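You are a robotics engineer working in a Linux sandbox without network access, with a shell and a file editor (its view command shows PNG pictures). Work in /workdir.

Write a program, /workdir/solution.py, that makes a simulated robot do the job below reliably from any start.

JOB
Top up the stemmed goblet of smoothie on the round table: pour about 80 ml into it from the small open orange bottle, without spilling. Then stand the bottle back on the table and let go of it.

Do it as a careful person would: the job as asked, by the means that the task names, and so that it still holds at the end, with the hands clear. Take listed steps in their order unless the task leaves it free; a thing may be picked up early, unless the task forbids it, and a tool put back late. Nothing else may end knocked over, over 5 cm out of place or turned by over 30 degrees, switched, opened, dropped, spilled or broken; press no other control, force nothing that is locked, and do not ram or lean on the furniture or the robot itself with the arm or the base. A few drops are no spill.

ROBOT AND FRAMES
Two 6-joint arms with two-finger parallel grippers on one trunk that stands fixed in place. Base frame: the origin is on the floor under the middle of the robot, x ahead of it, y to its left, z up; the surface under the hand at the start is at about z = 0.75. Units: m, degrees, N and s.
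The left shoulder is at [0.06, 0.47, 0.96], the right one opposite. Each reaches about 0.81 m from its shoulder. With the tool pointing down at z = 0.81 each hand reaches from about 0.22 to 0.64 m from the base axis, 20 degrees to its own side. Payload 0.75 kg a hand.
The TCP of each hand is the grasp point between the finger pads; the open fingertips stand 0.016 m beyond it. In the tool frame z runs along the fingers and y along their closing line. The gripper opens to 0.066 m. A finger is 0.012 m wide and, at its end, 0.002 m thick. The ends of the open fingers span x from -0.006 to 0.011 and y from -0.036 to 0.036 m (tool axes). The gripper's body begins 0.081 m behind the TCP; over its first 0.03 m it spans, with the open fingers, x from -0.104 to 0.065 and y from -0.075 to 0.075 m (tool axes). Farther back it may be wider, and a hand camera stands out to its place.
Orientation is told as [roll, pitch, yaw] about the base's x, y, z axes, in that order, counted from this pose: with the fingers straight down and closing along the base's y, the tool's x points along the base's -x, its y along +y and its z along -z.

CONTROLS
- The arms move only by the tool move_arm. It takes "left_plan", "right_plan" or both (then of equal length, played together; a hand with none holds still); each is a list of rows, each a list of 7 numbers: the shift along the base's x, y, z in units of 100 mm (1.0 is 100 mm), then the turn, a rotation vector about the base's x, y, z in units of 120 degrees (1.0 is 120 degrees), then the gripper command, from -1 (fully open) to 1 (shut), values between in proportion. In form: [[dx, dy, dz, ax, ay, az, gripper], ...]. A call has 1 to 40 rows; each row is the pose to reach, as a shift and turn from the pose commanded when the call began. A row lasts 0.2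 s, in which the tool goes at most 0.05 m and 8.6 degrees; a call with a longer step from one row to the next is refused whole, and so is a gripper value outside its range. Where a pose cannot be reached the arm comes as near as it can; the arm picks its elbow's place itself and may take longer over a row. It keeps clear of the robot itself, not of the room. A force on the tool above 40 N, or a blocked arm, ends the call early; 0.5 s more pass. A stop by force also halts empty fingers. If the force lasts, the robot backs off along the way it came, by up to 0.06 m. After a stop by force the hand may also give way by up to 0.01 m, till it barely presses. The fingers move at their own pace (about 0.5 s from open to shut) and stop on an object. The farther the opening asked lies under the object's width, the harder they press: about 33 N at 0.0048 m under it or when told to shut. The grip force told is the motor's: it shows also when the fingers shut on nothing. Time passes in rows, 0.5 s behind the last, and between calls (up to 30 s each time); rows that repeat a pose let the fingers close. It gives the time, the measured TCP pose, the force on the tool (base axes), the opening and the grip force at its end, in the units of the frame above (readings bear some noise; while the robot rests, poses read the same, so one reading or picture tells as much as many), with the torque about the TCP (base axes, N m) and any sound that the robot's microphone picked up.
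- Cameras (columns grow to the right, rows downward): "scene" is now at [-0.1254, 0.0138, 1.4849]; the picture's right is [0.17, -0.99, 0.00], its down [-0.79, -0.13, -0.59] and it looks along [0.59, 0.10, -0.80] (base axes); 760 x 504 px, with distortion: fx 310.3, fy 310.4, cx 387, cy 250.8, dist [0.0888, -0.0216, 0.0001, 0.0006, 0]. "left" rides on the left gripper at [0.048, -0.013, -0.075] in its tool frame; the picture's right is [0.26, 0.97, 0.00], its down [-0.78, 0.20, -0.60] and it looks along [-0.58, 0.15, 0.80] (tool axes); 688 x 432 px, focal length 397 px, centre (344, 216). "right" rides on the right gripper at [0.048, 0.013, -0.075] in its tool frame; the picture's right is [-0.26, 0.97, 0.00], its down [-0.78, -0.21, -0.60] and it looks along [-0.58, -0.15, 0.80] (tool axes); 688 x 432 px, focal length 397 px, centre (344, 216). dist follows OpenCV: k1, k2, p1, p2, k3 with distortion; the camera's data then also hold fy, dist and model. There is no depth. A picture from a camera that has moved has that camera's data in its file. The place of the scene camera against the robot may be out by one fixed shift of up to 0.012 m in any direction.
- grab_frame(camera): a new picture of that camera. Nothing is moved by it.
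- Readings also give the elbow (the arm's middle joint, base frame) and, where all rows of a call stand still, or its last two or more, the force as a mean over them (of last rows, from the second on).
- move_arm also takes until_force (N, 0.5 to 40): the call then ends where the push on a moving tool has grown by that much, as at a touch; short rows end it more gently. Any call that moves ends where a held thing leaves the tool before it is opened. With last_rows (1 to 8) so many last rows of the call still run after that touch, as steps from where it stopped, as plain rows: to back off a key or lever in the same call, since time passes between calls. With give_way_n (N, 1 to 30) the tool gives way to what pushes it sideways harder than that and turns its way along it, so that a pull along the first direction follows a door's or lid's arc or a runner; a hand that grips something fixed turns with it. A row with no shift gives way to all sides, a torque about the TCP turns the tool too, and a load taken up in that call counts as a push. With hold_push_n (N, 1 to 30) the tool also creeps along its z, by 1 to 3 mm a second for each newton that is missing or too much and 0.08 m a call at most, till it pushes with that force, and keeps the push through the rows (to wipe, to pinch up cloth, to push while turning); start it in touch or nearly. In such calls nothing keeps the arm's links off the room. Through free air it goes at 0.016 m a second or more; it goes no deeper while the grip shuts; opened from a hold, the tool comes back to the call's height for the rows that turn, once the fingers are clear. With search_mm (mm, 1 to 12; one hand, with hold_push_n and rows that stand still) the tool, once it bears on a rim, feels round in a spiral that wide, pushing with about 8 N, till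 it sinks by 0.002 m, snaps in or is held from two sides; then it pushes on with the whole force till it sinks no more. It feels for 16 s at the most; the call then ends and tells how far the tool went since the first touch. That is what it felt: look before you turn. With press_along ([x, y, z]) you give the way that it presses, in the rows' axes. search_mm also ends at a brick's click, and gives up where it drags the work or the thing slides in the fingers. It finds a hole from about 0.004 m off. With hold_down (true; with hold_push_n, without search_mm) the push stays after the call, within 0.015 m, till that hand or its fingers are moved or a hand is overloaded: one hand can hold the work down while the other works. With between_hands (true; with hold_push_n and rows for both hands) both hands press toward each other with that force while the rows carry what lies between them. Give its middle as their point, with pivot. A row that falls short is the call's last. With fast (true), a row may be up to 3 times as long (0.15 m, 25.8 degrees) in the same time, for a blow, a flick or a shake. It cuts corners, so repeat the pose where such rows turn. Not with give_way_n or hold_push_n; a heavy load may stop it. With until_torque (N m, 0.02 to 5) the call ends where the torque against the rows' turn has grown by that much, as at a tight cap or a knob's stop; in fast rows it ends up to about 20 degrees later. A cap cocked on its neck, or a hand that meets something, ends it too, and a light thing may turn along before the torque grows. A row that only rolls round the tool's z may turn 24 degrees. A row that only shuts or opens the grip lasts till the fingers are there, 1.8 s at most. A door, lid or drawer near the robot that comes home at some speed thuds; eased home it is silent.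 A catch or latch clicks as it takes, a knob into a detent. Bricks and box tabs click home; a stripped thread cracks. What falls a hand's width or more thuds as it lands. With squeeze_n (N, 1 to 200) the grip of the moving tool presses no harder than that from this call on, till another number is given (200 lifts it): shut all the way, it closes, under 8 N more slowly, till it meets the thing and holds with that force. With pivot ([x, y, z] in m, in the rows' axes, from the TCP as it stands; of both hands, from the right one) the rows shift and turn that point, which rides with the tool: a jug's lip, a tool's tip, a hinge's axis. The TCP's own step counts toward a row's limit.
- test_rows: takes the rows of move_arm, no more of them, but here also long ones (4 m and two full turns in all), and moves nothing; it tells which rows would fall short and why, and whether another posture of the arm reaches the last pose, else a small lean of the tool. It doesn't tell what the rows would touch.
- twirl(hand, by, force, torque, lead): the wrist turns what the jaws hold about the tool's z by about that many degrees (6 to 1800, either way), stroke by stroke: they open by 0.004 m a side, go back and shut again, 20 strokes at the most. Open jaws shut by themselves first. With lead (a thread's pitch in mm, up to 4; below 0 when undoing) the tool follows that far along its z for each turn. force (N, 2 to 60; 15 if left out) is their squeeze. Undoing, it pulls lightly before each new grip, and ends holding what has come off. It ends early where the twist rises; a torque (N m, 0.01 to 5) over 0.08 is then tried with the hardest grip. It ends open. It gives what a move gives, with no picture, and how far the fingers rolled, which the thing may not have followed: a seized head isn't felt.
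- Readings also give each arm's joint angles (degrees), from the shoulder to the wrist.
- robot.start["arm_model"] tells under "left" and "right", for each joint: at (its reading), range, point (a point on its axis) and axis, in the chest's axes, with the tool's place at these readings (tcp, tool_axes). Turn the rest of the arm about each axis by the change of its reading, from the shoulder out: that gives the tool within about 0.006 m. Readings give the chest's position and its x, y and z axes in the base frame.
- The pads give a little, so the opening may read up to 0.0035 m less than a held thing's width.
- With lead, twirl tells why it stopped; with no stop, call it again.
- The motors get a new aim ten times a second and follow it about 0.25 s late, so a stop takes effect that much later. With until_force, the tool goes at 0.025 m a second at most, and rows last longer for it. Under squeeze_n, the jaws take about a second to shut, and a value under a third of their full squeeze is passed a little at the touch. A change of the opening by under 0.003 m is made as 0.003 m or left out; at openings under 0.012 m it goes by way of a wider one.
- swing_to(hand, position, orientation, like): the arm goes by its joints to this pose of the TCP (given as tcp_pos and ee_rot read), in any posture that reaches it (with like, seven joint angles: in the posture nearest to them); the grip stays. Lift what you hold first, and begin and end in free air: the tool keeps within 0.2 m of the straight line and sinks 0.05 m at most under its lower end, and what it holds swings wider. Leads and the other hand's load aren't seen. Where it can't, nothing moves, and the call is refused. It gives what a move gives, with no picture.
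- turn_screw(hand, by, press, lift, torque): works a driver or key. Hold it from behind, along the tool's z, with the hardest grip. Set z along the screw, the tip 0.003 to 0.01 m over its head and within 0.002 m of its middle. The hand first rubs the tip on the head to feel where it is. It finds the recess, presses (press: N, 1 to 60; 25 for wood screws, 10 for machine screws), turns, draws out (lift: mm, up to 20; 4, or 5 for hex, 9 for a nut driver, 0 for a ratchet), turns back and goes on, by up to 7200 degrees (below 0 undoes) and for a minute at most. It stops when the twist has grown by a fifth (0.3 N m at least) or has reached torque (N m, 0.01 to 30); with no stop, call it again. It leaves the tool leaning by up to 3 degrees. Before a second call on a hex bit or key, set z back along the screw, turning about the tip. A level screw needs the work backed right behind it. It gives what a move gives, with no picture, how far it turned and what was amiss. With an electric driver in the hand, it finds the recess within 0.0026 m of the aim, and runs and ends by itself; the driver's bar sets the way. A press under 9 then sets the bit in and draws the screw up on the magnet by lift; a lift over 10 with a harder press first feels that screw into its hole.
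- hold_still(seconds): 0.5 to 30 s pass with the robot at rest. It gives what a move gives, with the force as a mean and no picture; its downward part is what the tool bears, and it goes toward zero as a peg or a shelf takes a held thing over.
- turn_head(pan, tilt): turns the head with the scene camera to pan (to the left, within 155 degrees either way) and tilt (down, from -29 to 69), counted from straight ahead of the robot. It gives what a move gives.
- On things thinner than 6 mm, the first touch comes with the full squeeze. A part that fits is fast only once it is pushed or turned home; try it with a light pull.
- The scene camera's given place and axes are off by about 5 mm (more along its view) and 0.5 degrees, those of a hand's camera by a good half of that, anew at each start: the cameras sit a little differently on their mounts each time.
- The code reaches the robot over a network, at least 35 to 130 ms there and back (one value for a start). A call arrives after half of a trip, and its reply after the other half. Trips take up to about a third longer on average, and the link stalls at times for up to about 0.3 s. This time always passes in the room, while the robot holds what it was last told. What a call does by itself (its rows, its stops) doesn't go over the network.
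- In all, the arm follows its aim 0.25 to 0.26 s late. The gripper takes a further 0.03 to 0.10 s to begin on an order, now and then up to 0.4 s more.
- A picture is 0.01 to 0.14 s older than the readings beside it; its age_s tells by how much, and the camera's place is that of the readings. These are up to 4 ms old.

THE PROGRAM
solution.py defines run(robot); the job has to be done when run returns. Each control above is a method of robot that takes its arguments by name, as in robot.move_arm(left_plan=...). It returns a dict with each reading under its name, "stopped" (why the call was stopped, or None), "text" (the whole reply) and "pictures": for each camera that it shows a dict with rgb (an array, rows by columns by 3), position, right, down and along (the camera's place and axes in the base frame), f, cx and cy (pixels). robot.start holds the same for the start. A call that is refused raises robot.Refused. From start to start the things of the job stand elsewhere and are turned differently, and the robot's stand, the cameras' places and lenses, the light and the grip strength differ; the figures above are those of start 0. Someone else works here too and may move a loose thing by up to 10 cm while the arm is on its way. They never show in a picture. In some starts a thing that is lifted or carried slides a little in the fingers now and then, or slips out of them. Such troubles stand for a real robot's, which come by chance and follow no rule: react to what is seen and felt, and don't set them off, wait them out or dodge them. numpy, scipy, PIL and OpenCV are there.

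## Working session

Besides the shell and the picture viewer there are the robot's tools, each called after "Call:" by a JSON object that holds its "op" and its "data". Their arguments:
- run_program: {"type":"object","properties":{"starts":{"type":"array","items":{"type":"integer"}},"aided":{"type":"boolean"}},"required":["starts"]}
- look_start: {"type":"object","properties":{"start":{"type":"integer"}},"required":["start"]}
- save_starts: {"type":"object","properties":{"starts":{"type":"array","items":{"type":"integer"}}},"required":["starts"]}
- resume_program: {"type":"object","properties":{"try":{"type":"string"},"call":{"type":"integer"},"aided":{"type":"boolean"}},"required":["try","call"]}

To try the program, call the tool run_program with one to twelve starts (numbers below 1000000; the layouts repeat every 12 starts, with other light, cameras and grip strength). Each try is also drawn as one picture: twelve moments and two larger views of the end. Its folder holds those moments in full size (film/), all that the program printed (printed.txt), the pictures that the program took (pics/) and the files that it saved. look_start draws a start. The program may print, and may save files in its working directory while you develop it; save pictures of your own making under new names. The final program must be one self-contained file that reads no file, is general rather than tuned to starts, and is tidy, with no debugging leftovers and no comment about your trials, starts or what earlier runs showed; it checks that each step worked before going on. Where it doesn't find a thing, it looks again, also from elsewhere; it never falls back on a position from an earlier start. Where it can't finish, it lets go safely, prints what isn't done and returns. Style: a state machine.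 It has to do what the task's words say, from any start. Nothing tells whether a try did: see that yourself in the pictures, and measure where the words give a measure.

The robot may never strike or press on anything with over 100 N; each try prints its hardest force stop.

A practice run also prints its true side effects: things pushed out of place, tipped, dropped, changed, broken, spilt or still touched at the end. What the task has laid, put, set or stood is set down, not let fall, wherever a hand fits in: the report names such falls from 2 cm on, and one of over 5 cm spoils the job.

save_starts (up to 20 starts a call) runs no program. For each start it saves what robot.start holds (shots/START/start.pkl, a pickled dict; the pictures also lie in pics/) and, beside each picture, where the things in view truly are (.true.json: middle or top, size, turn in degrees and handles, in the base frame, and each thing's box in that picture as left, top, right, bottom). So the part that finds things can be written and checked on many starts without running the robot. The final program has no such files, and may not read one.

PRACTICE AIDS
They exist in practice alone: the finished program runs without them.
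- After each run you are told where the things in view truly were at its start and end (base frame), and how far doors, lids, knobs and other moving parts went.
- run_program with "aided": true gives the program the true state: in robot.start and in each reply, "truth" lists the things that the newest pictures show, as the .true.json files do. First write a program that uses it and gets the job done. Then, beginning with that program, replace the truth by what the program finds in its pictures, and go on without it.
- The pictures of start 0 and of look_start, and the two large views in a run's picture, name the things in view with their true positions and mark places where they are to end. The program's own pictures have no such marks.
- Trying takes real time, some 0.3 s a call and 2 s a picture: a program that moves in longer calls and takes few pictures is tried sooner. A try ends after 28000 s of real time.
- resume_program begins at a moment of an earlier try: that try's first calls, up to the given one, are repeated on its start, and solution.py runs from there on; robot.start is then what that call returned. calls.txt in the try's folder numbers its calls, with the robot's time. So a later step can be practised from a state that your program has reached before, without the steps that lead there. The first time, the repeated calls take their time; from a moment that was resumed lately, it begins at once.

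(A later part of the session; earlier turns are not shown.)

View /tmp/a.png

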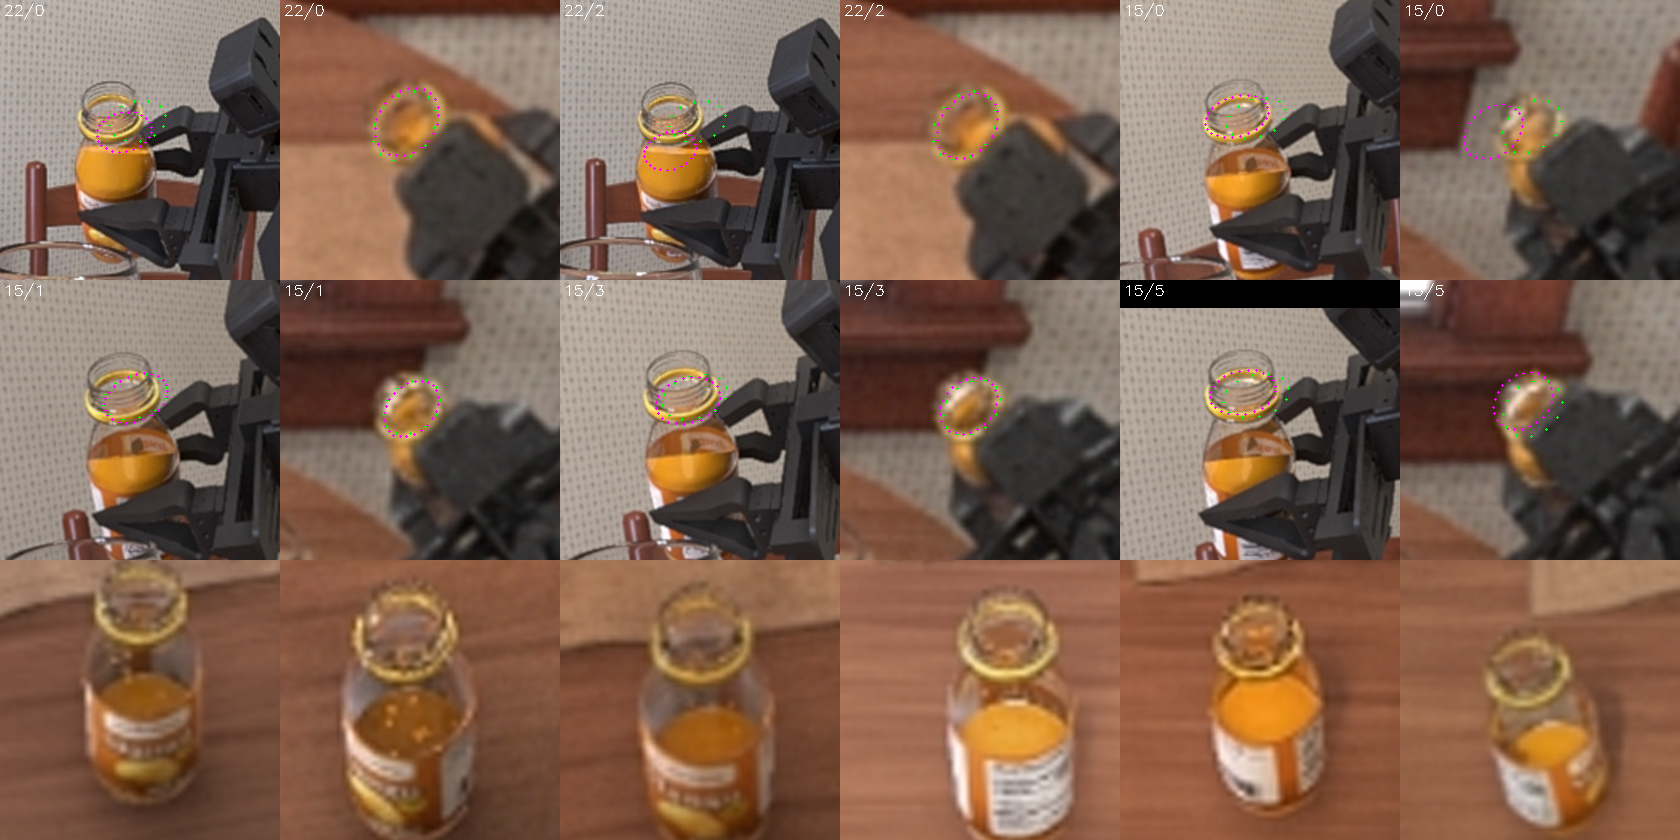

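```bash
cd /workdir && ls && wc -l src/* && cat build.sh && cat src/00_head.py src/10_view.py src/20_bottle.py
```

```text
__pycache__
build.sh
dev
pics
runs
shots
solution.py
src
start0
  109 src/00_head.py
  192 src/10_view.py
  171 src/20_bottle.py
   66 src/22_goblet.py
  143 src/30_arm.py
  433 src/40_job.py
 1114 total
#!/bin/bash
# usage: build.sh [dev files...]
cd /workdir
python3 - "$@" <<'P'
import glob,sys
parts=[open(f).read().strip('\n') for f in sorted(glob.glob('src/*.py'))+['dev/'+a+'.py' for a in sys.argv[1:]]]
open('solution.py','w').write('\n\n\n'.join(parts)+'\n')
P
python3 -m py_compile solution.py
"""Top up the goblet with about 80 ml from the bottle, then stand the bottle back.

The right hand takes the bottle from the side, guided by its own camera, and
pours by rolling its wrist. The left hand only carries a camera: it lines the
bottle's lip up with the goblet and reads the level of the smoothie.
Lengths are in metres, angles in degrees, volumes in millilitres.
"""
import warnings
from collections import namedtuple
from enum import Enum

import cv2
import numpy as np
from scipy.spatial.transform import Rotation

AHEAD, UP = np.array([1.0, 0.0, 0.0]), np.array([0.0, 0.0, 1.0])
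TABLE_Z, MAT_Z = 0.75, 0.752

# The robot.
SHOULDER = {"left": np.array([0.06, 0.47, 0.96]), "right": np.array([0.06, -0.47, 0.96])}
UPPER_ARM, FOREARM, HAND, ELBOW_OFFSET = 0.3059, 0.3, 0.2, 11.31
FRICTION = np.array([1.15, 0.35])  # the angles by which the shoulder and the elbow trail their aims
OPEN, SHUT = -1.0, 1.0
FINGERS_DOWN = np.diag([-1.0, 1.0, -1.0])
FINGER_FACE = np.array([[0.0175, -0.014], [0.0075, 0.016], [-0.0024, 0.016], [-0.0057, -0.006]])  # tool x, z
HAND_CORNERS = np.array([[x, side * y, z] for side in (1, -1) for x, y, z in (
    (-0.008, 0.033, -0.006), (-0.028, 0.047, -0.045), (-0.03, 0.075, -0.081), (-0.104, 0.03, -0.081))])

# The bottle: heights above its foot, and radii.
BOTTLE_HEIGHTS = [0.0, 0.005, 0.085, 0.0935, 0.108, 0.122, 0.126, 0.148]
BOTTLE_RADII = [0.024, 0.028, 0.028, 0.0265, 0.0214, 0.0167, 0.0165, 0.0165]
BOTTLE_TOP, BOTTLE_RADIUS, LIP_RADIUS = 0.148, 0.028, 0.016
LABEL_TOP, BAND_HEIGHT, BAND_WIDTH = 0.083, 0.0803, 0.0056
LABEL_PANELS = [[-22, 78, 0.0172, 0.0774], [102, 202, 0.0172, 0.0774], [228, 312, 0.0636, 0.0774]]  # angles, heights
COLLAR_HEIGHT, COLLAR_RADIUS, COLLAR_TOP_RADIUS = 0.1322, 0.0195, 0.0187

# The goblet: heights above its foot, and outer radii.
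BOWL_HEIGHTS = [0.045, 0.052, 0.06, 0.07, 0.08, 0.09, 0.10, 0.11, 0.125, 0.145, 0.17]
BOWL_RADII = [0.0065, 0.014, 0.0216, 0.0292, 0.0344, 0.0381, 0.0403, 0.0412, 0.0405, 0.0374, 0.032]
RIM_HEIGHT, RIM_RADIUS, FOOT_RADIUS, GOBLET_RADIUS, BOWL_WALL = 0.169, 0.0307, 0.0345, 0.041, 0.0012
USUAL_LEVEL = 0.09
LID_HEIGHT, LID_RADIUS = 0.015, 0.021


# ---------------------------------------------------------------- geometry

def unit(v):
    return v / np.maximum(np.linalg.norm(v, axis=-1, keepdims=True), 1e-12)


def dot(a, b):
    return np.sum(a * b, axis=-1, keepdims=True)


def flat(v):
    return v * [1.0, 1.0, 0.0]


def angle_between(a, b):
    return float(np.degrees(np.arccos(np.clip(unit(a) @ unit(b), -1, 1))))


def turn(axis, degrees):
    return Rotation.from_euler(axis, degrees, degrees=True).as_matrix()


def turn_by(vector):
    return Rotation.from_rotvec(vector, degrees=True).as_matrix()


def turn_onto(a, b):
    """The shortest rotation that takes direction a to direction b."""
    return turn_by(unit(np.cross(a, b)) * angle_between(a, b))


def rotation_vector(matrix):
    return Rotation.from_matrix(matrix).as_rotvec(degrees=True)


def euler_angles(order, matrix):
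    with warnings.catch_warnings():
        warnings.simplefilter("ignore")  # at gimbal lock any of the solutions will do
        return Rotation.from_matrix(matrix).as_euler(order, degrees=True)


class Pose(namedtuple("Pose", "at axes")):
    """A tool pose: the TCP, and the tool's axes as columns."""

    def shifted(self, by):
        return Pose(self.at + by, self.axes)

    def turned(self, rotation, pivot):
        return Pose(pivot + rotation @ (self.at - pivot), rotation @ self.axes)


class Thing(namedtuple("Thing", "foot axis front", defaults=(UP, AHEAD))):
    """A round thing: the middle of its foot, its axis and the way it faces. Each may be a stack of guesses."""

    def point(self, height):
        return self.foot + height * self.axis

    def shifted(self, by):
        return self._replace(foot=self.foot + by)

    def seen_from(self, pose):
        return Thing((self.foot - pose.at) @ pose.axes, self.axis @ pose.axes, self.front @ pose.axes)

    def carried_by(self, pose):
        return Thing(pose.at + pose.axes @ self.foot, pose.axes @ self.axis, pose.axes @ self.front)
# ---------------------------------------------------------------- pictures

YELLOW, RED = 1, 2  # colour channels; channel 0 is the brightness
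PALE_YELLOW = np.array([0.5, 0.5, -1.0])  # weights of the channels: bright, yellow and not red


class View:
    """A picture with its camera. Colours are logarithms (G, G/B, R/G), so that their
    differences don't depend on exposure or colour cast; hidden places read as NaN."""

    def __init__(self, picture):
        self.origin = np.array(picture["position"], float)
        self.axes = np.array([picture[key] for key in ("right", "down", "along")], float)
        self.focal = np.array([picture["f"], picture.get("fy", picture["f"])])
        self.centre = np.array([picture["cx"], picture["cy"]]) - 0.5
        self.distortion = picture.get("dist")
        red, green, blue = np.log(np.asarray(picture["rgb"], np.float32) + 12).transpose(2, 0, 1)
        self.colours = np.dstack([green, green - blue, red - green])
        self.usual = np.median(self.colours[::4, ::4], axis=(0, 1))
        self.hidden = np.zeros(green.shape, np.uint8)
        self.blurred = {}

    def pixels(self, points):
        local = (points - self.origin) @ self.axes.T
        depth = np.maximum(local[..., 2], 1e-3)
        x, y = local[..., 0] / depth, local[..., 1] / depth
        if self.distortion is not None:
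            k1, k2, p1, p2, k3 = self.distortion
            r2 = np.minimum(x * x + y * y, 3.0)
            gain = 1 + r2 * (k1 + r2 * (k2 + r2 * k3))
            x, y = (x * gain + 2 * p1 * x * y + p2 * (r2 + 2 * x * x),
                    y * gain + 2 * p2 * x * y + p1 * (r2 + 2 * y * y))
        return np.stack([x, y], axis=-1) * self.focal + self.centre

    def anchor(self, seen, known, height):
        """Correct the camera's pose so that a thing as it was seen comes to lie where it is known to be."""
        correction = turn_onto(seen.axis, known.axis)
        self.origin = known.point(height) + correction @ (self.origin - seen.point(height))
        self.axes = self.axes @ correction.T

    def hide(self, points):
        """Leave out what lies within the outline of these points."""
        hull = cv2.convexHull(np.clip(self.pixels(points), -5000, 5000).astype(np.int32).reshape(-1, 2))
        cv2.fillConvexPoly(self.hidden, hull, 1)
        cv2.polylines(self.hidden, [hull], True, 1, 7)
        self.blurred = {}

    def hide_thing(self, thing, height, radius):
        self.hide(np.vstack([self.ring(thing, end, radius, np.arange(0, 360, 20))[0] for end in (0.0, height)]))

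    def colour(self, points, blur):
        if blur not in self.blurred:
            shown = (1.0 - self.hidden[..., None]).astype(np.float32)
            weight = cv2.GaussianBlur(shown, (0, 0), blur)[..., None]
            image = cv2.GaussianBlur(self.colours * shown, (0, 0), blur) / np.maximum(weight, 1e-6)
            image[self.hidden > 0] = np.nan
            self.blurred[blur] = image
        where = np.clip(self.pixels(points), -9, 9999).astype(np.float32)
        values = cv2.remap(self.blurred[blur], where.reshape(-1, where.shape[-2], 2), None, cv2.INTER_LINEAR,
                           borderMode=cv2.BORDER_CONSTANT, borderValue=(np.nan,) * 3)
        return values.reshape(points.shape)

    def sides(self, points, tangents, blur, gap=0.0):
        """The colours to the left and right of a curve, facing along its tangents."""
        rays = points - self.origin
        reach = gap + (1.0 + 1.2 * blur) * np.sqrt(dot(rays, rays)) / self.focal[0]
        step = unit(np.cross(tangents, rays)) * reach
        return self.colour(points + step, blur), self.colour(points - step, blur)

    def facing(self, thing):
        """Directions square to a thing's axis: toward the camera, and to the camera's right."""
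        toward = self.origin - thing.foot
        toward = toward - dot(toward, thing.axis) * thing.axis
        return unit(toward), np.cross(thing.axis, unit(toward)), np.sqrt(dot(toward, toward))

    def ring(self, thing, height, radius, angles):
        """Points and tangents of a circle round a thing; angle 0 is nearest to the camera."""
        toward, right, _ = self.facing(thing)
        cos, sin = np.cos(np.radians(angles))[:, None], np.sin(np.radians(angles))[:, None]
        return thing.point(height) + radius * (cos * toward + sin * right), cos * right - sin * toward

    def flanks(self, thing, heights, radii):
        """Points and tangents of a thing's two side outlines, with its inside to their left."""
        toward, right, distance = self.facing(thing)
        slopes = np.gradient(radii, heights)[:, None]
        heights, radii = heights[:, None], radii[:, None]
        above = dot(self.origin - thing.foot, thing.axis) - heights
        cos = np.clip((radii + slopes * above) / distance, -0.99, 0.99)
        points, tangents = [], []
        for side in (1, -1):
            outward = cos * toward + side * np.sqrt(1 - cos ** 2) * right
            points.append(thing.point(heights) + radii * outward)
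            tangents.append(side * (thing.axis + slopes * outward))
        return np.concatenate(points, axis=-2), np.concatenate(tangents, axis=-2)


def support(contrast, scale, unseen=0.0):
    """How well a curve's contrasts bear a guess out, from -1 to 1."""
    return np.mean(np.nan_to_num(contrast / (np.abs(contrast) + scale), nan=unseen), axis=-1)


def best_fit(score, spread, blurs, groups=4, rounds=25, crowd=32):
    """Maximise score(offsets, blur) within +-spread, from coarse to fine. Separate groups of guesses
    evolve side by side (differential evolution), so that one false edge can't draw them all."""
    random = np.random.default_rng(0)
    spread = np.asarray(spread, float)
    group = np.arange(groups)[:, None]
    offsets = random.triangular(-1, 0, 1, (groups, 10 * crowd, len(spread))) * spread
    for blur in blurs:
        scores = score(offsets.reshape(-1, len(spread)), blur).reshape(groups, -1)
        for done in range(rounds):
            order = np.argsort(-scores)[:, :crowd]
            offsets, scores = offsets[group, order], scores[group, order]
            a, b = offsets[group, random.integers(crowd, size=(2, groups, crowd))]
            leaders = offsets[group, random.integers(crowd // 4, size=(groups, crowd))]
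            trials = offsets + random.uniform(0.4, 1.0, (groups, crowd, 1)) * (leaders - offsets + a - b)
            if done < 3:
                trials += random.normal(0, 0.01 * blur, trials.shape) * spread
            trials = np.clip(trials, -spread, spread)
            results = score(trials.reshape(-1, len(spread)), blur).reshape(groups, -1)
            better = results > scores
            if done == 0:
                better[:, crowd // 4:] = True
            offsets[better], scores[better] = trials[better], results[better]
    return offsets.reshape(-1, len(spread))[np.argmax(scores)], float(np.max(scores))


def varied(thing, offsets, pivot):
    """A thing shifted by offsets[0:3], leant by offsets[3:5] about the point at height pivot and spun by offsets[5]."""
    across = unit(np.cross(thing.axis, thing.front))
    axis = unit(thing.axis + np.radians(offsets[..., 3:5]) @ np.array([across, np.cross(thing.axis, across)]))
    front, spin = unit(thing.front - dot(thing.front, axis) * axis), np.radians(offsets[..., 5:6])
    return Thing(thing.point(pivot) + offsets[..., :3] - pivot * axis, axis,
                 np.cos(spin) * front + np.sin(spin) * np.cross(axis, front))


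def fit(score, guess, pivot, blurs, shift, lean, sight=np.zeros(3), spin=0.0, extra=0.0, **effort):
    """The thing near a guess, and one more number, that maximise score(thing, number, blur); and that score.
    The thing may be off by shift to any side, and farther by the vector sight."""
    limits = np.diag([*np.broadcast_to(shift, 3), lean, lean, spin, extra])
    limits[:3, :3] += np.outer(unit(sight), sight)

    def likely(tried, blur):
        offsets = tried[:, None] @ limits
        return score(varied(guess, offsets, pivot), offsets[..., 6:], blur) - 0.01 * np.sum(tried[:, :5] ** 2, axis=1)

    best, quality = best_fit(likely, np.ones(7), blurs, **effort)
    return varied(guess, best @ limits, pivot), best[6] * extra, quality


def find_on_table(score, height):
    """The upright thing anywhere within reach that maximises score(thing, blur), and that score."""
    def best_of(xs, ys, blur):
        feet = np.array([[x, y, height] for x in xs for y in ys])
        scores = score(Thing(feet[:, None]), blur)
        return [(feet[i], scores[i]) for i in np.argsort(-scores)[:8]]

    near = np.arange(-0.008, 0.0081, 0.001)
    rough = best_of(np.arange(0.17, 0.85, 0.006), np.arange(-0.35, 0.42, 0.006), 1.0)
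    foot, quality = max((best_of(x + near, y + near, 0.5)[0] for (x, y, _), _ in rough), key=lambda found: found[1])
    return Thing(foot), float(quality)


def finger_face(side, opening):
    return np.insert(FINGER_FACE, 1, side * opening / 2, axis=1)


def hide_fingers(view, pose, opening):
    for side in (1, -1):
        face = finger_face(side, opening)
        face[[0, 3]] += (face[[0, 3]] - face[[1, 2]]) * [[1.3], [2.2]]
        back = face + np.outer([0.025, 0.002, 0.002, 0.025], [0, side, 0])
        view.hide(pose.at + np.vstack([face, back]) @ pose.axes.T)


def fit_camera_mount(view, pose, opening):
    """How far a hand camera sits off its told place (tool axes), by where the fingertips show."""
    points, tangents = [], []
    for side in (1, -1):
        face = finger_face(side, opening)[::side]
        for a, b in zip(face, face[1:]):
            points += [a + share * (b - a) for share in np.linspace(0.1, 0.9, 9)]
            tangents += [b - a] * 9
    points, tangents = np.array(points), np.array(tangents) @ pose.axes.T

    def score(offsets, blur):
        inside, outside = view.sides(pose.at + (points - offsets[:, None]) @ pose.axes.T, tangents, blur)
        return support((outside - inside) @ [1.0, 0.0, 1.0], 0.6) - 1000 * np.sum(offsets ** 2, axis=1)

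    return best_fit(score, [0.008] * 3, (2.0, 0.8), rounds=15)


# ---------------------------------------------------------------- the bottle in the pictures

def bottle_radius(heights):
    return np.interp(heights, BOTTLE_HEIGHTS, BOTTLE_RADII)


def lip_of(bottle):
    """The lowest point of a tipped bottle's mouth."""
    return bottle.point(BOTTLE_TOP) + LIP_RADIUS * unit(bottle.axis[2] * bottle.axis - UP)


def orange_rays(view, middle, within, count=120):
    """Sight lines through the borders of the orange patches round a point."""
    yellow = cv2.GaussianBlur(view.colours[..., YELLOW], (0, 0), 1.0) - view.usual[YELLOW]
    red = cv2.GaussianBlur(view.colours[..., RED], (0, 0), 1.0) - view.usual[RED]
    patches = ((yellow > 0.35) & (yellow > 0.15 + 0.6 * red) & (view.hidden == 0)).astype(np.uint8)
    patches = cv2.morphologyEx(patches, cv2.MORPH_OPEN, np.ones((3, 3), np.uint8))
    rows, columns = np.nonzero(patches > cv2.erode(patches, np.ones((5, 5), np.uint8)))
    rays = unit(np.c_[(np.c_[columns, rows] - view.centre) / view.focal, np.ones(len(rows))] @ view.axes)
    rays = rays[np.linalg.norm(np.cross(rays, middle - view.origin), axis=1) < within]
    return np.random.default_rng(0).permutation(rays)[:count]


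def orange_covered(view, bottle, rays, blur):
    """The share of these sight lines that meet the bottle."""
    if len(rays) == 0:
        return np.zeros(len(bottle.foot))
    start = view.origin - bottle.foot
    rise, level = dot(rays, bottle.axis), dot(start, bottle.axis)
    along = (rise * level - dot(rays, start)) / np.maximum(1 - rise ** 2, 1e-6)
    height = (level + along * rise)[..., 0]
    off = np.abs(dot(start, unit(np.cross(rays, bottle.axis))))[..., 0]
    beyond = np.maximum(off - BOTTLE_RADIUS, np.abs(height - BOTTLE_TOP / 2) - 0.7 * BOTTLE_TOP)
    return np.mean(1 / (1 + np.maximum(beyond, 0) / (0.001 * blur)), axis=-1)


def outline_support(view, bottle, blur):
    heights = np.linspace(0.008, LABEL_TOP, 20)
    inside, outside = view.sides(*view.flanks(bottle, heights, bottle_radius(heights)), blur)
    change = inside - outside
    change[..., YELLOW] = np.maximum(change[..., YELLOW], -0.15)
    clean = np.clip((view.usual[YELLOW] + 0.6 - outside[..., YELLOW]) / 0.3, 0, 1)
    return support(clean * np.sqrt(change ** 2 @ [0.5, 1.0, 1.0]), 0.15, unseen=0.35 / blur)


def shoulder_support(view, bottle, blur):
    heights = np.linspace(0.088, 0.122, 10)
    points, tangents = view.flanks(bottle, heights, bottle_radius(heights))
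    change = view.colour(points, blur) - view.sides(points, tangents, blur)[1]
    return support(np.linalg.norm(change, axis=-1), 0.15, unseen=0.25 / blur)


def band_support(view, bottle, blur):
    """The orange band along the label's top."""
    toward, right, distance = view.facing(bottle)
    arc = np.arccos(np.minimum(BOTTLE_RADIUS / distance, 1)) * np.linspace(-0.8, 0.8, 15)[:, None]
    points = bottle.point(BAND_HEIGHT) + BOTTLE_RADIUS * (np.cos(arc) * toward + np.sin(arc) * right)
    below, low, high, above = (view.colour(points + rise * BAND_WIDTH * bottle.axis, blur)[..., YELLOW]
                               for rise in (-0.7, -0.3, 0.3, 0.7))
    return (support((low + high) / 2 - view.usual[YELLOW] - 0.15, 0.3, unseen=0.15 / blur)
            + support(np.maximum(low - below, 0) + np.maximum(high - above, 0), 0.5, unseen=0.15 / blur)) / 2


def collar_support(view, bottle, blur):
    points, tangents = view.ring(bottle, COLLAR_HEIGHT, COLLAR_RADIUS, np.linspace(-88, 88, 26))
    beside = np.maximum(*view.sides(points, tangents, blur, gap=0.0012))
    return support((view.colour(points, blur) - beside)[..., YELLOW], 0.3, unseen=0.2 / blur)


def panel_borders():
    """Places (angle, height) along the borders of the label's white panels, and the way the border runs there."""
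    places, ways = [], []
    for left, right, low, high in LABEL_PANELS:
        corners = np.array([[left, low], [right, low], [right, high], [left, high], [left, low]])
        for a, b in zip(corners, corners[1:]):
            count = 8 if a[1] == b[1] else int((high - low) / 0.005)
            places += [a + (b - a) * (i + 1) / (count + 1) for i in range(count)]
            ways += [np.sign(b - a)] * count
    return np.array(places), np.array(ways)


PANEL_PLACES, PANEL_WAYS = panel_borders()


def label_support(view, bottle, blur):
    angles = np.radians(PANEL_PLACES[:, :1])
    outward = np.cos(angles) * bottle.front + np.sin(angles) * np.cross(bottle.axis, bottle.front)
    points = bottle.point(PANEL_PLACES[:, 1:]) + BOTTLE_RADIUS * outward
    tangents = PANEL_WAYS[:, :1] * np.cross(bottle.axis, outward) + PANEL_WAYS[:, 1:] * bottle.axis
    change = np.subtract(*view.sides(points, tangents, blur)) @ [0.0, -1.0, -1.0]
    weight = np.clip(dot(outward, unit(view.origin - points))[..., 0] / 0.5, 0, 1) * np.isfinite(change)
    return np.nansum(weight * change / (np.abs(change) + 0.7), axis=-1) / (weight.sum(axis=-1) + 5)


def shape_support(view, bottle, blur):
    return (0.38 * outline_support(view, bottle, blur) + 0.12 * shoulder_support(view, bottle, blur)
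            + 0.25 * band_support(view, bottle, blur) + 0.25 * collar_support(view, bottle, blur))


def bottle_support(view, bottle, blur):
    return (shape_support(view, bottle, blur) + label_support(view, bottle, blur)) / 2


def track_bottle(view, guess, shift, lean, depth):
    """The bottle close to a guess in a view from the side, and how well it fits.
    Its distance may be off by the share depth."""
    bottle, _, quality = fit(lambda tried, _, blur: bottle_support(view, tried, blur), guess, LABEL_TOP,
                             (4.0, 2.0, 1.0), shift, lean, depth * (guess.point(LABEL_TOP) - view.origin), spin=20.0)
    return bottle, quality


def track_held(view, pose, guess):
    """The bottle between the fingers, in the tool's frame, however it has slid; and how well it fits."""
    view.origin, view.axes = (view.origin - pose.at) @ pose.axes, view.axes @ pose.axes

    def score(bottle, _, blur):
        return bottle_support(view, bottle, blur) - 3 * bottle.axis[:, 0, 1] ** 2

    bottle, _, quality = fit(score, guess, 0.06, (4.0, 2.0, 1.0), [0.03, 0.003, 0.012], 15.0, spin=25.0, groups=6)
    return bottle, quality


def fit_bottle(view, guess, shift, lean):
    """As track_bottle, for a rough guess that doesn't know which way the label faces."""
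    rays = orange_rays(view, guess.point(BOTTLE_TOP / 2), BOTTLE_TOP / 2 + np.max(shift) / 2)

    def score(bottle, _, blur):
        return 0.8 * shape_support(view, bottle, blur) + 0.2 * orange_covered(view, bottle, rays, blur)

    rough = fit(score, guess, LABEL_TOP, (4.0, 2.0), shift, lean, groups=8)[0]
    spun = varied(rough, np.outer(np.arange(0.0, 360.0, 3.0), np.eye(6)[5])[:, None], LABEL_TOP)
    scores = label_support(view, spun, 6.0)
    peaks = [i for i in np.argsort(-scores) if scores[i] == np.roll(scores, 8 - i)[:17].max()][:3]
    bottle, _ = max((track_bottle(view, rough._replace(front=spun.front[i, 0]), 0.004, 6.0, 0.15) for i in peaks),
                    key=lambda found: found[1])
    return track_bottle(view, bottle, 0.004, 5.0, 0.1)


def mouth_support(view, bottle, blur):
    """The collar as it shows from the mouth's side: a ring, yellower than the room and paler than the juice."""
    points, tangents = view.ring(bottle, COLLAR_HEIGHT, COLLAR_TOP_RADIUS, np.linspace(-165, 165, 40))
    ring, inner, outer = (np.minimum(colour - view.usual, [np.inf, 0.33, np.inf]) @ [0.4, 1.0, -1.5]
                          for colour in (view.colour(points, blur), *view.sides(points, tangents, blur, gap=0.001)))
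    return (support(ring - inner, 0.25) + 2 * support(ring - outer, 0.25)) / 3


def fit_mouth(near, far, guess, shift):
    """The tipped bottle close to a guess, by a near and a far view at once, and how clearly each shows its collar."""
    views = [(view, sharpness, orange_rays(view, guess.point(LABEL_TOP), BOTTLE_TOP / 2 + shift, 50))
             for view, sharpness in ((near, 1.0), (far, 2.0))]

    def score(bottle, _, blur):
        return sum(0.4 * mouth_support(view, bottle, blur / sharpness) + 0.1 * orange_covered(view, bottle, rays, blur)
                   for view, sharpness, rays in views)

    bottle = fit(score, guess, COLLAR_HEIGHT, (1.6, 0.8), shift, 6.0, groups=round(400 * shift))[0]
    return bottle, [float(mouth_support(view, bottle, 0.7)) for view in (near, far)]


def bottle_from_afar(view, bottle, blur):
    """From above: an orange disc within the label's top, and the collar over it."""
    around = np.arange(-135, 136, 27)
    inside, outside = (view.colour(view.ring(bottle, LABEL_TOP, radius, around)[0], blur) for radius in (0.02, 0.038))
    orange = np.minimum((inside - outside)[..., YELLOW], 3 * (inside - view.usual)[..., RED])
    return support(orange, 0.3) * (0.3 + mouth_support(view, bottle, blur) + 0.4 * outline_support(view, bottle, 1.0))


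def lid_from_afar(view, lid, blur):
    inside, outside = (view.colour(view.ring(lid, LID_HEIGHT, share * LID_RADIUS, np.arange(0, 360, 30))[0], blur)
                       for share in (0.6, 2.0))
    return support(np.minimum((inside - outside)[..., YELLOW], 2 * (outside - inside)[..., RED]), 0.3)
```

```bash
cd /workdir && cat src/22_goblet.py src/30_arm.py
```

```text
# ---------------------------------------------------------------- the goblet in the pictures

def bowl_radius(heights):
    return np.interp(heights, BOWL_HEIGHTS, BOWL_RADII)


def volume_between(low, high):
    return 1e6 * np.pi * np.mean((bowl_radius(np.linspace(low, high, 50)) - BOWL_WALL) ** 2) * (high - low)


def rim_support(view, goblet, blur):
    """The rim is a thin line, mostly dark, that differs from what lies on both its sides."""
    points, tangents = view.ring(goblet, RIM_HEIGHT, RIM_RADIUS, np.arange(0, 360, 9))
    line = view.colour(points, blur)
    inner, outer = (line - side for side in view.sides(points, tangents, blur, gap=0.0005))
    return support(np.sqrt(np.maximum(dot(inner, outer)[..., 0], 0)), 0.15, unseen=0.1 / max(blur, 1))


def edge_support(view, points, tangents, blur):
    change = np.subtract(*view.sides(points, tangents, blur))
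    return support(np.linalg.norm(change, axis=-1), 0.15, unseen=0.3 / blur)


def surface_support(view, goblet, level, blur):
    """The edge of the smoothie's surface, on the far side, where it is clearest."""
    points, tangents = view.ring(goblet, level, bowl_radius(level) - BOWL_WALL, np.arange(75, 290, 6))
    return support(np.subtract(*view.sides(points, tangents, blur)) @ PALE_YELLOW, 0.6)


def smoothie_support(view, goblet, level, blur):
    """The smoothie as a pale patch that stands out from all round it."""
    inside, outside = (view.colour(view.ring(goblet, height, radius, np.arange(0, 360, 30))[0], blur) @ PALE_YELLOW
                       for height, radius in ((level, 0.022), (level - 0.008, 0.06)))
    return support(np.sort(inside - outside)[..., :9], 0.3)


def goblet_support(view, goblet, level, blur):
    low, high = np.linspace(0.05, 0.078, 12), np.linspace(0.11, 0.166, 14)
    underside = np.subtract(*view.sides(*view.flanks(goblet, low, bowl_radius(low)), blur)) @ PALE_YELLOW
    return (0.25 * surface_support(view, goblet, level, blur) + 0.15 * smoothie_support(view, goblet, level, blur)
            + 0.24 * rim_support(view, goblet, blur) + 0.12 * support(underside, 0.15)
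            + 0.12 * edge_support(view, *view.flanks(goblet, high, bowl_radius(high)), blur)
            + 0.12 * edge_support(view, *view.ring(goblet, 0.002, FOOT_RADIUS, np.arange(0, 360, 9)), blur))


def fit_goblet(view, guess, level, shift):
    """The goblet near a guess in a close view, and how well it fits."""
    def score(goblet, rise, blur):
        return goblet_support(view, goblet, level + rise, blur)

    rough = fit(score, guess, level, (4.0, 2.0), shift, 12.0, extra=0.015, groups=6)[0]
    goblet, _, quality = fit(score, rough, level, (2.0, 1.2, 0.8), 0.005, 6.0,
                             0.1 * (rough.point(level) - view.origin), extra=0.015, groups=6)
    return goblet, quality


def read_level(view, goblet):
    """The height of the smoothie above the goblet's foot, and how clearly it shows."""
    levels = np.arange(0.06, 0.15, 0.0001)
    scores = surface_support(view, goblet, levels[:, None, None], 1.0)
    return levels[np.argmax(scores)], float(np.max(scores))


def goblet_from_afar(view, goblet, level, blur):
    return (0.35 * smoothie_support(view, goblet, level, blur) + 0.25 * surface_support(view, goblet, level, blur)
            + 0.4 * rim_support(view, goblet, blur))
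# ---------------------------------------------------------------- the arms

class Setback(Exception):
    """A step didn't work out."""


def take_picture(robot, camera):
    return View(robot.grab_frame(camera=camera)["pictures"][camera])


def tool_axes(heading, dip, roll=0.0):
    """Fingers pointing toward a heading and dipped below level; at roll 0 the camera is underneath."""
    return turn("z", heading) @ turn("y", dip - 90) @ FINGERS_DOWN @ turn("z", roll)


def heading_of(direction):
    return float(np.degrees(np.arctan2(direction[1], direction[0])))


def toward(heading):
    return turn("z", heading)[:, 0]


class Arm:
    """One arm. Its joints are soft, so the pose that it reads trails the pose that it is aimed at."""

    def __init__(self, robot, hand):
        self.robot, self.hand, self.shoulder = robot, hand, SHOULDER[hand]
        self.grip = OPEN
        self.camera_offset = np.zeros(3)
        self.droop = np.zeros(2)  # the part of the shoulder's and the elbow's lag that comes from weight
        self.note(robot.start)
        self.aim = self.pose

    def note(self, reply):
        self.pose = Pose(np.array(reply[f"{self.hand}_tcp_pos"]),
                         turn("xyz", reply[f"{self.hand}_ee_rot"]) @ FINGERS_DOWN)
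        self.opening = reply[f"{self.hand}_opening"]
        self.elbow = np.array(reply[f"{self.hand}_elbow"])

    def calibrate_camera(self):
        self.camera_offset, _ = fit_camera_mount(take_picture(self.robot, self.hand), self.pose, self.opening)

    def look(self):
        view = take_picture(self.robot, self.hand)
        view.origin += self.pose.axes @ self.camera_offset
        hide_fingers(view, self.pose, self.opening)
        return view

    def heading_to(self, point):
        return heading_of(point - self.shoulder)

    def outward(self, point, dip, roll=0.0):
        """The pose at a point with the fingers pointing away from the shoulder."""
        return Pose(np.array(point), tool_axes(self.heading_to(point), dip, roll))

    def span_to(self, point):
        return np.linalg.norm(flat(point - self.shoulder))

    def to_the_right(self, pose, distance):
        """A pose swung so far to the right round the shoulder."""
        return pose.turned(turn("z", -np.degrees(distance / self.span_to(pose.at))), self.shoulder)

    def bends(self, pose):
        """The shoulder's and the elbow's angles for a pose, with the elbow up."""
        wrist = pose.at - HAND * pose.axes[:, 2] - self.shoulder
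        span = np.linalg.norm(wrist)
        upper, fore = (np.degrees(np.arccos(min((a * a + span * span - b * b) / (2 * a * span), 1)))
                       for a, b in ((UPPER_ARM, FOREARM), (FOREARM, UPPER_ARM)))
        return np.array([angle_between(wrist, UP) - upper - ELBOW_OFFSET, upper + fore + ELBOW_OFFSET])

    def lag(self):
        return self.bends(self.aim) - self.bends(self.pose)

    def swing(self, point, dip, roll=0.0):
        """Go by the joints to an outward pose, with the elbow up and the forearm untwisted."""
        target = self.outward(point, dip, roll)
        shoulder, elbow = self.bends(target)
        side = 1 if self.hand == "right" else -1
        joints = [side * self.heading_to(point), shoulder, 0, elbow, 0, 90 - shoulder - elbow + dip, side * roll]
        reply = self.robot.swing_to(hand=self.hand, position=target.at.tolist(), like=[float(q) for q in joints],
                                    orientation=euler_angles("xyz", target.axes @ FINGERS_DOWN).tolist())
        self.arrive(reply, target)

    def arrive(self, reply, aim):
        before = self.bends(self.pose)
        self.note(reply)
        trouble = reply["stopped"] or next((key for key in reply if "out of reach" in key), None)
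        self.aim = self.pose if trouble else aim
        if trouble:
            raise Setback(f"the {self.hand} arm didn't get there: {trouble}")
        moved = self.bends(self.pose) - before
        self.droop = np.where(np.abs(moved) > 0.3, self.lag() - np.sign(moved) * FRICTION, self.droop)

    def play(self, aims, **options):
        for first in range(0, len(aims), 20):
            part = aims[first:first + 20]
            rows = [[*(10 * (aim.at - self.aim.at)), *(rotation_vector(aim.axes @ self.aim.axes.T) / 120), self.grip]
                    for aim in part]
            self.arrive(self.robot.move_arm(**{f"{self.hand}_plan": np.array(rows).tolist()}, **options), part[-1])

    def way(self, start, end, step, turn_step, swing=0.0):
        """Aims that lead smoothly from one pose to another, on an arc that swings so far round the shoulder."""
        first, last = start.at - self.shoulder, turn("z", -swing) @ (end.at - self.shoulder)
        twist = rotation_vector(turn("z", -swing) @ end.axes @ start.axes.T)
        length = np.linalg.norm(last - first) + abs(np.radians(swing)) * np.linalg.norm([first, last], axis=1).max()
        count = int(1.6 * max(length / step, (np.linalg.norm(twist) + abs(swing)) / turn_step)) + 1
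        shares = (1 - np.cos(np.pi * np.arange(1, count + 1) / count)) / 2
        return [Pose(start.at + share * (last - first), turn_by(share * twist) @ start.axes)
                .turned(turn("z", share * swing), self.shoulder) for share in shares]

    def sweep(self, target, step=0.045, turn_step=8.0):
        swing = self.heading_to(target.at) - self.heading_to(self.aim.at)
        self.play(self.way(self.aim, target, step, turn_step, swing))

    def braced(self, target):
        """The aim at which the shoulder and the elbow are both about to move toward a target."""
        needed = self.bends(target) - self.bends(self.pose)
        ways = np.sign(needed) * (np.abs(needed) > 0.25)
        shoulder, elbow = ways * np.clip(ways * (self.droop - self.lag()) + FRICTION, 0, 2 * FRICTION)
        hinge = toward(self.heading_to(self.pose.at - HAND * self.pose.axes[:, 2]) + 90)
        return self.aim.turned(turn_by(elbow * hinge), self.elbow).turned(turn_by(shoulder * hinge), self.shoulder)

    def nudge(self, target, step=0.02, turn_step=5.0):
        """Move the aim by what the readings still lack of a target."""
        start = self.braced(target)
        end = Pose(start.at + target.at - self.pose.at, target.axes @ self.pose.axes.T @ start.axes)
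        self.play([start] + self.way(start, end, step, turn_step))

    def settle(self, target, within=0.002, tries=3):
        for _ in range(tries):
            self.nudge(target)
            if np.linalg.norm(target.at - self.pose.at) < within:
                break

    def set_grip(self, grip, rows=5):
        self.grip = grip
        self.play([self.aim] * rows)

    def wait(self, seconds):
        self.note(self.robot.hold_still(seconds=seconds))
```

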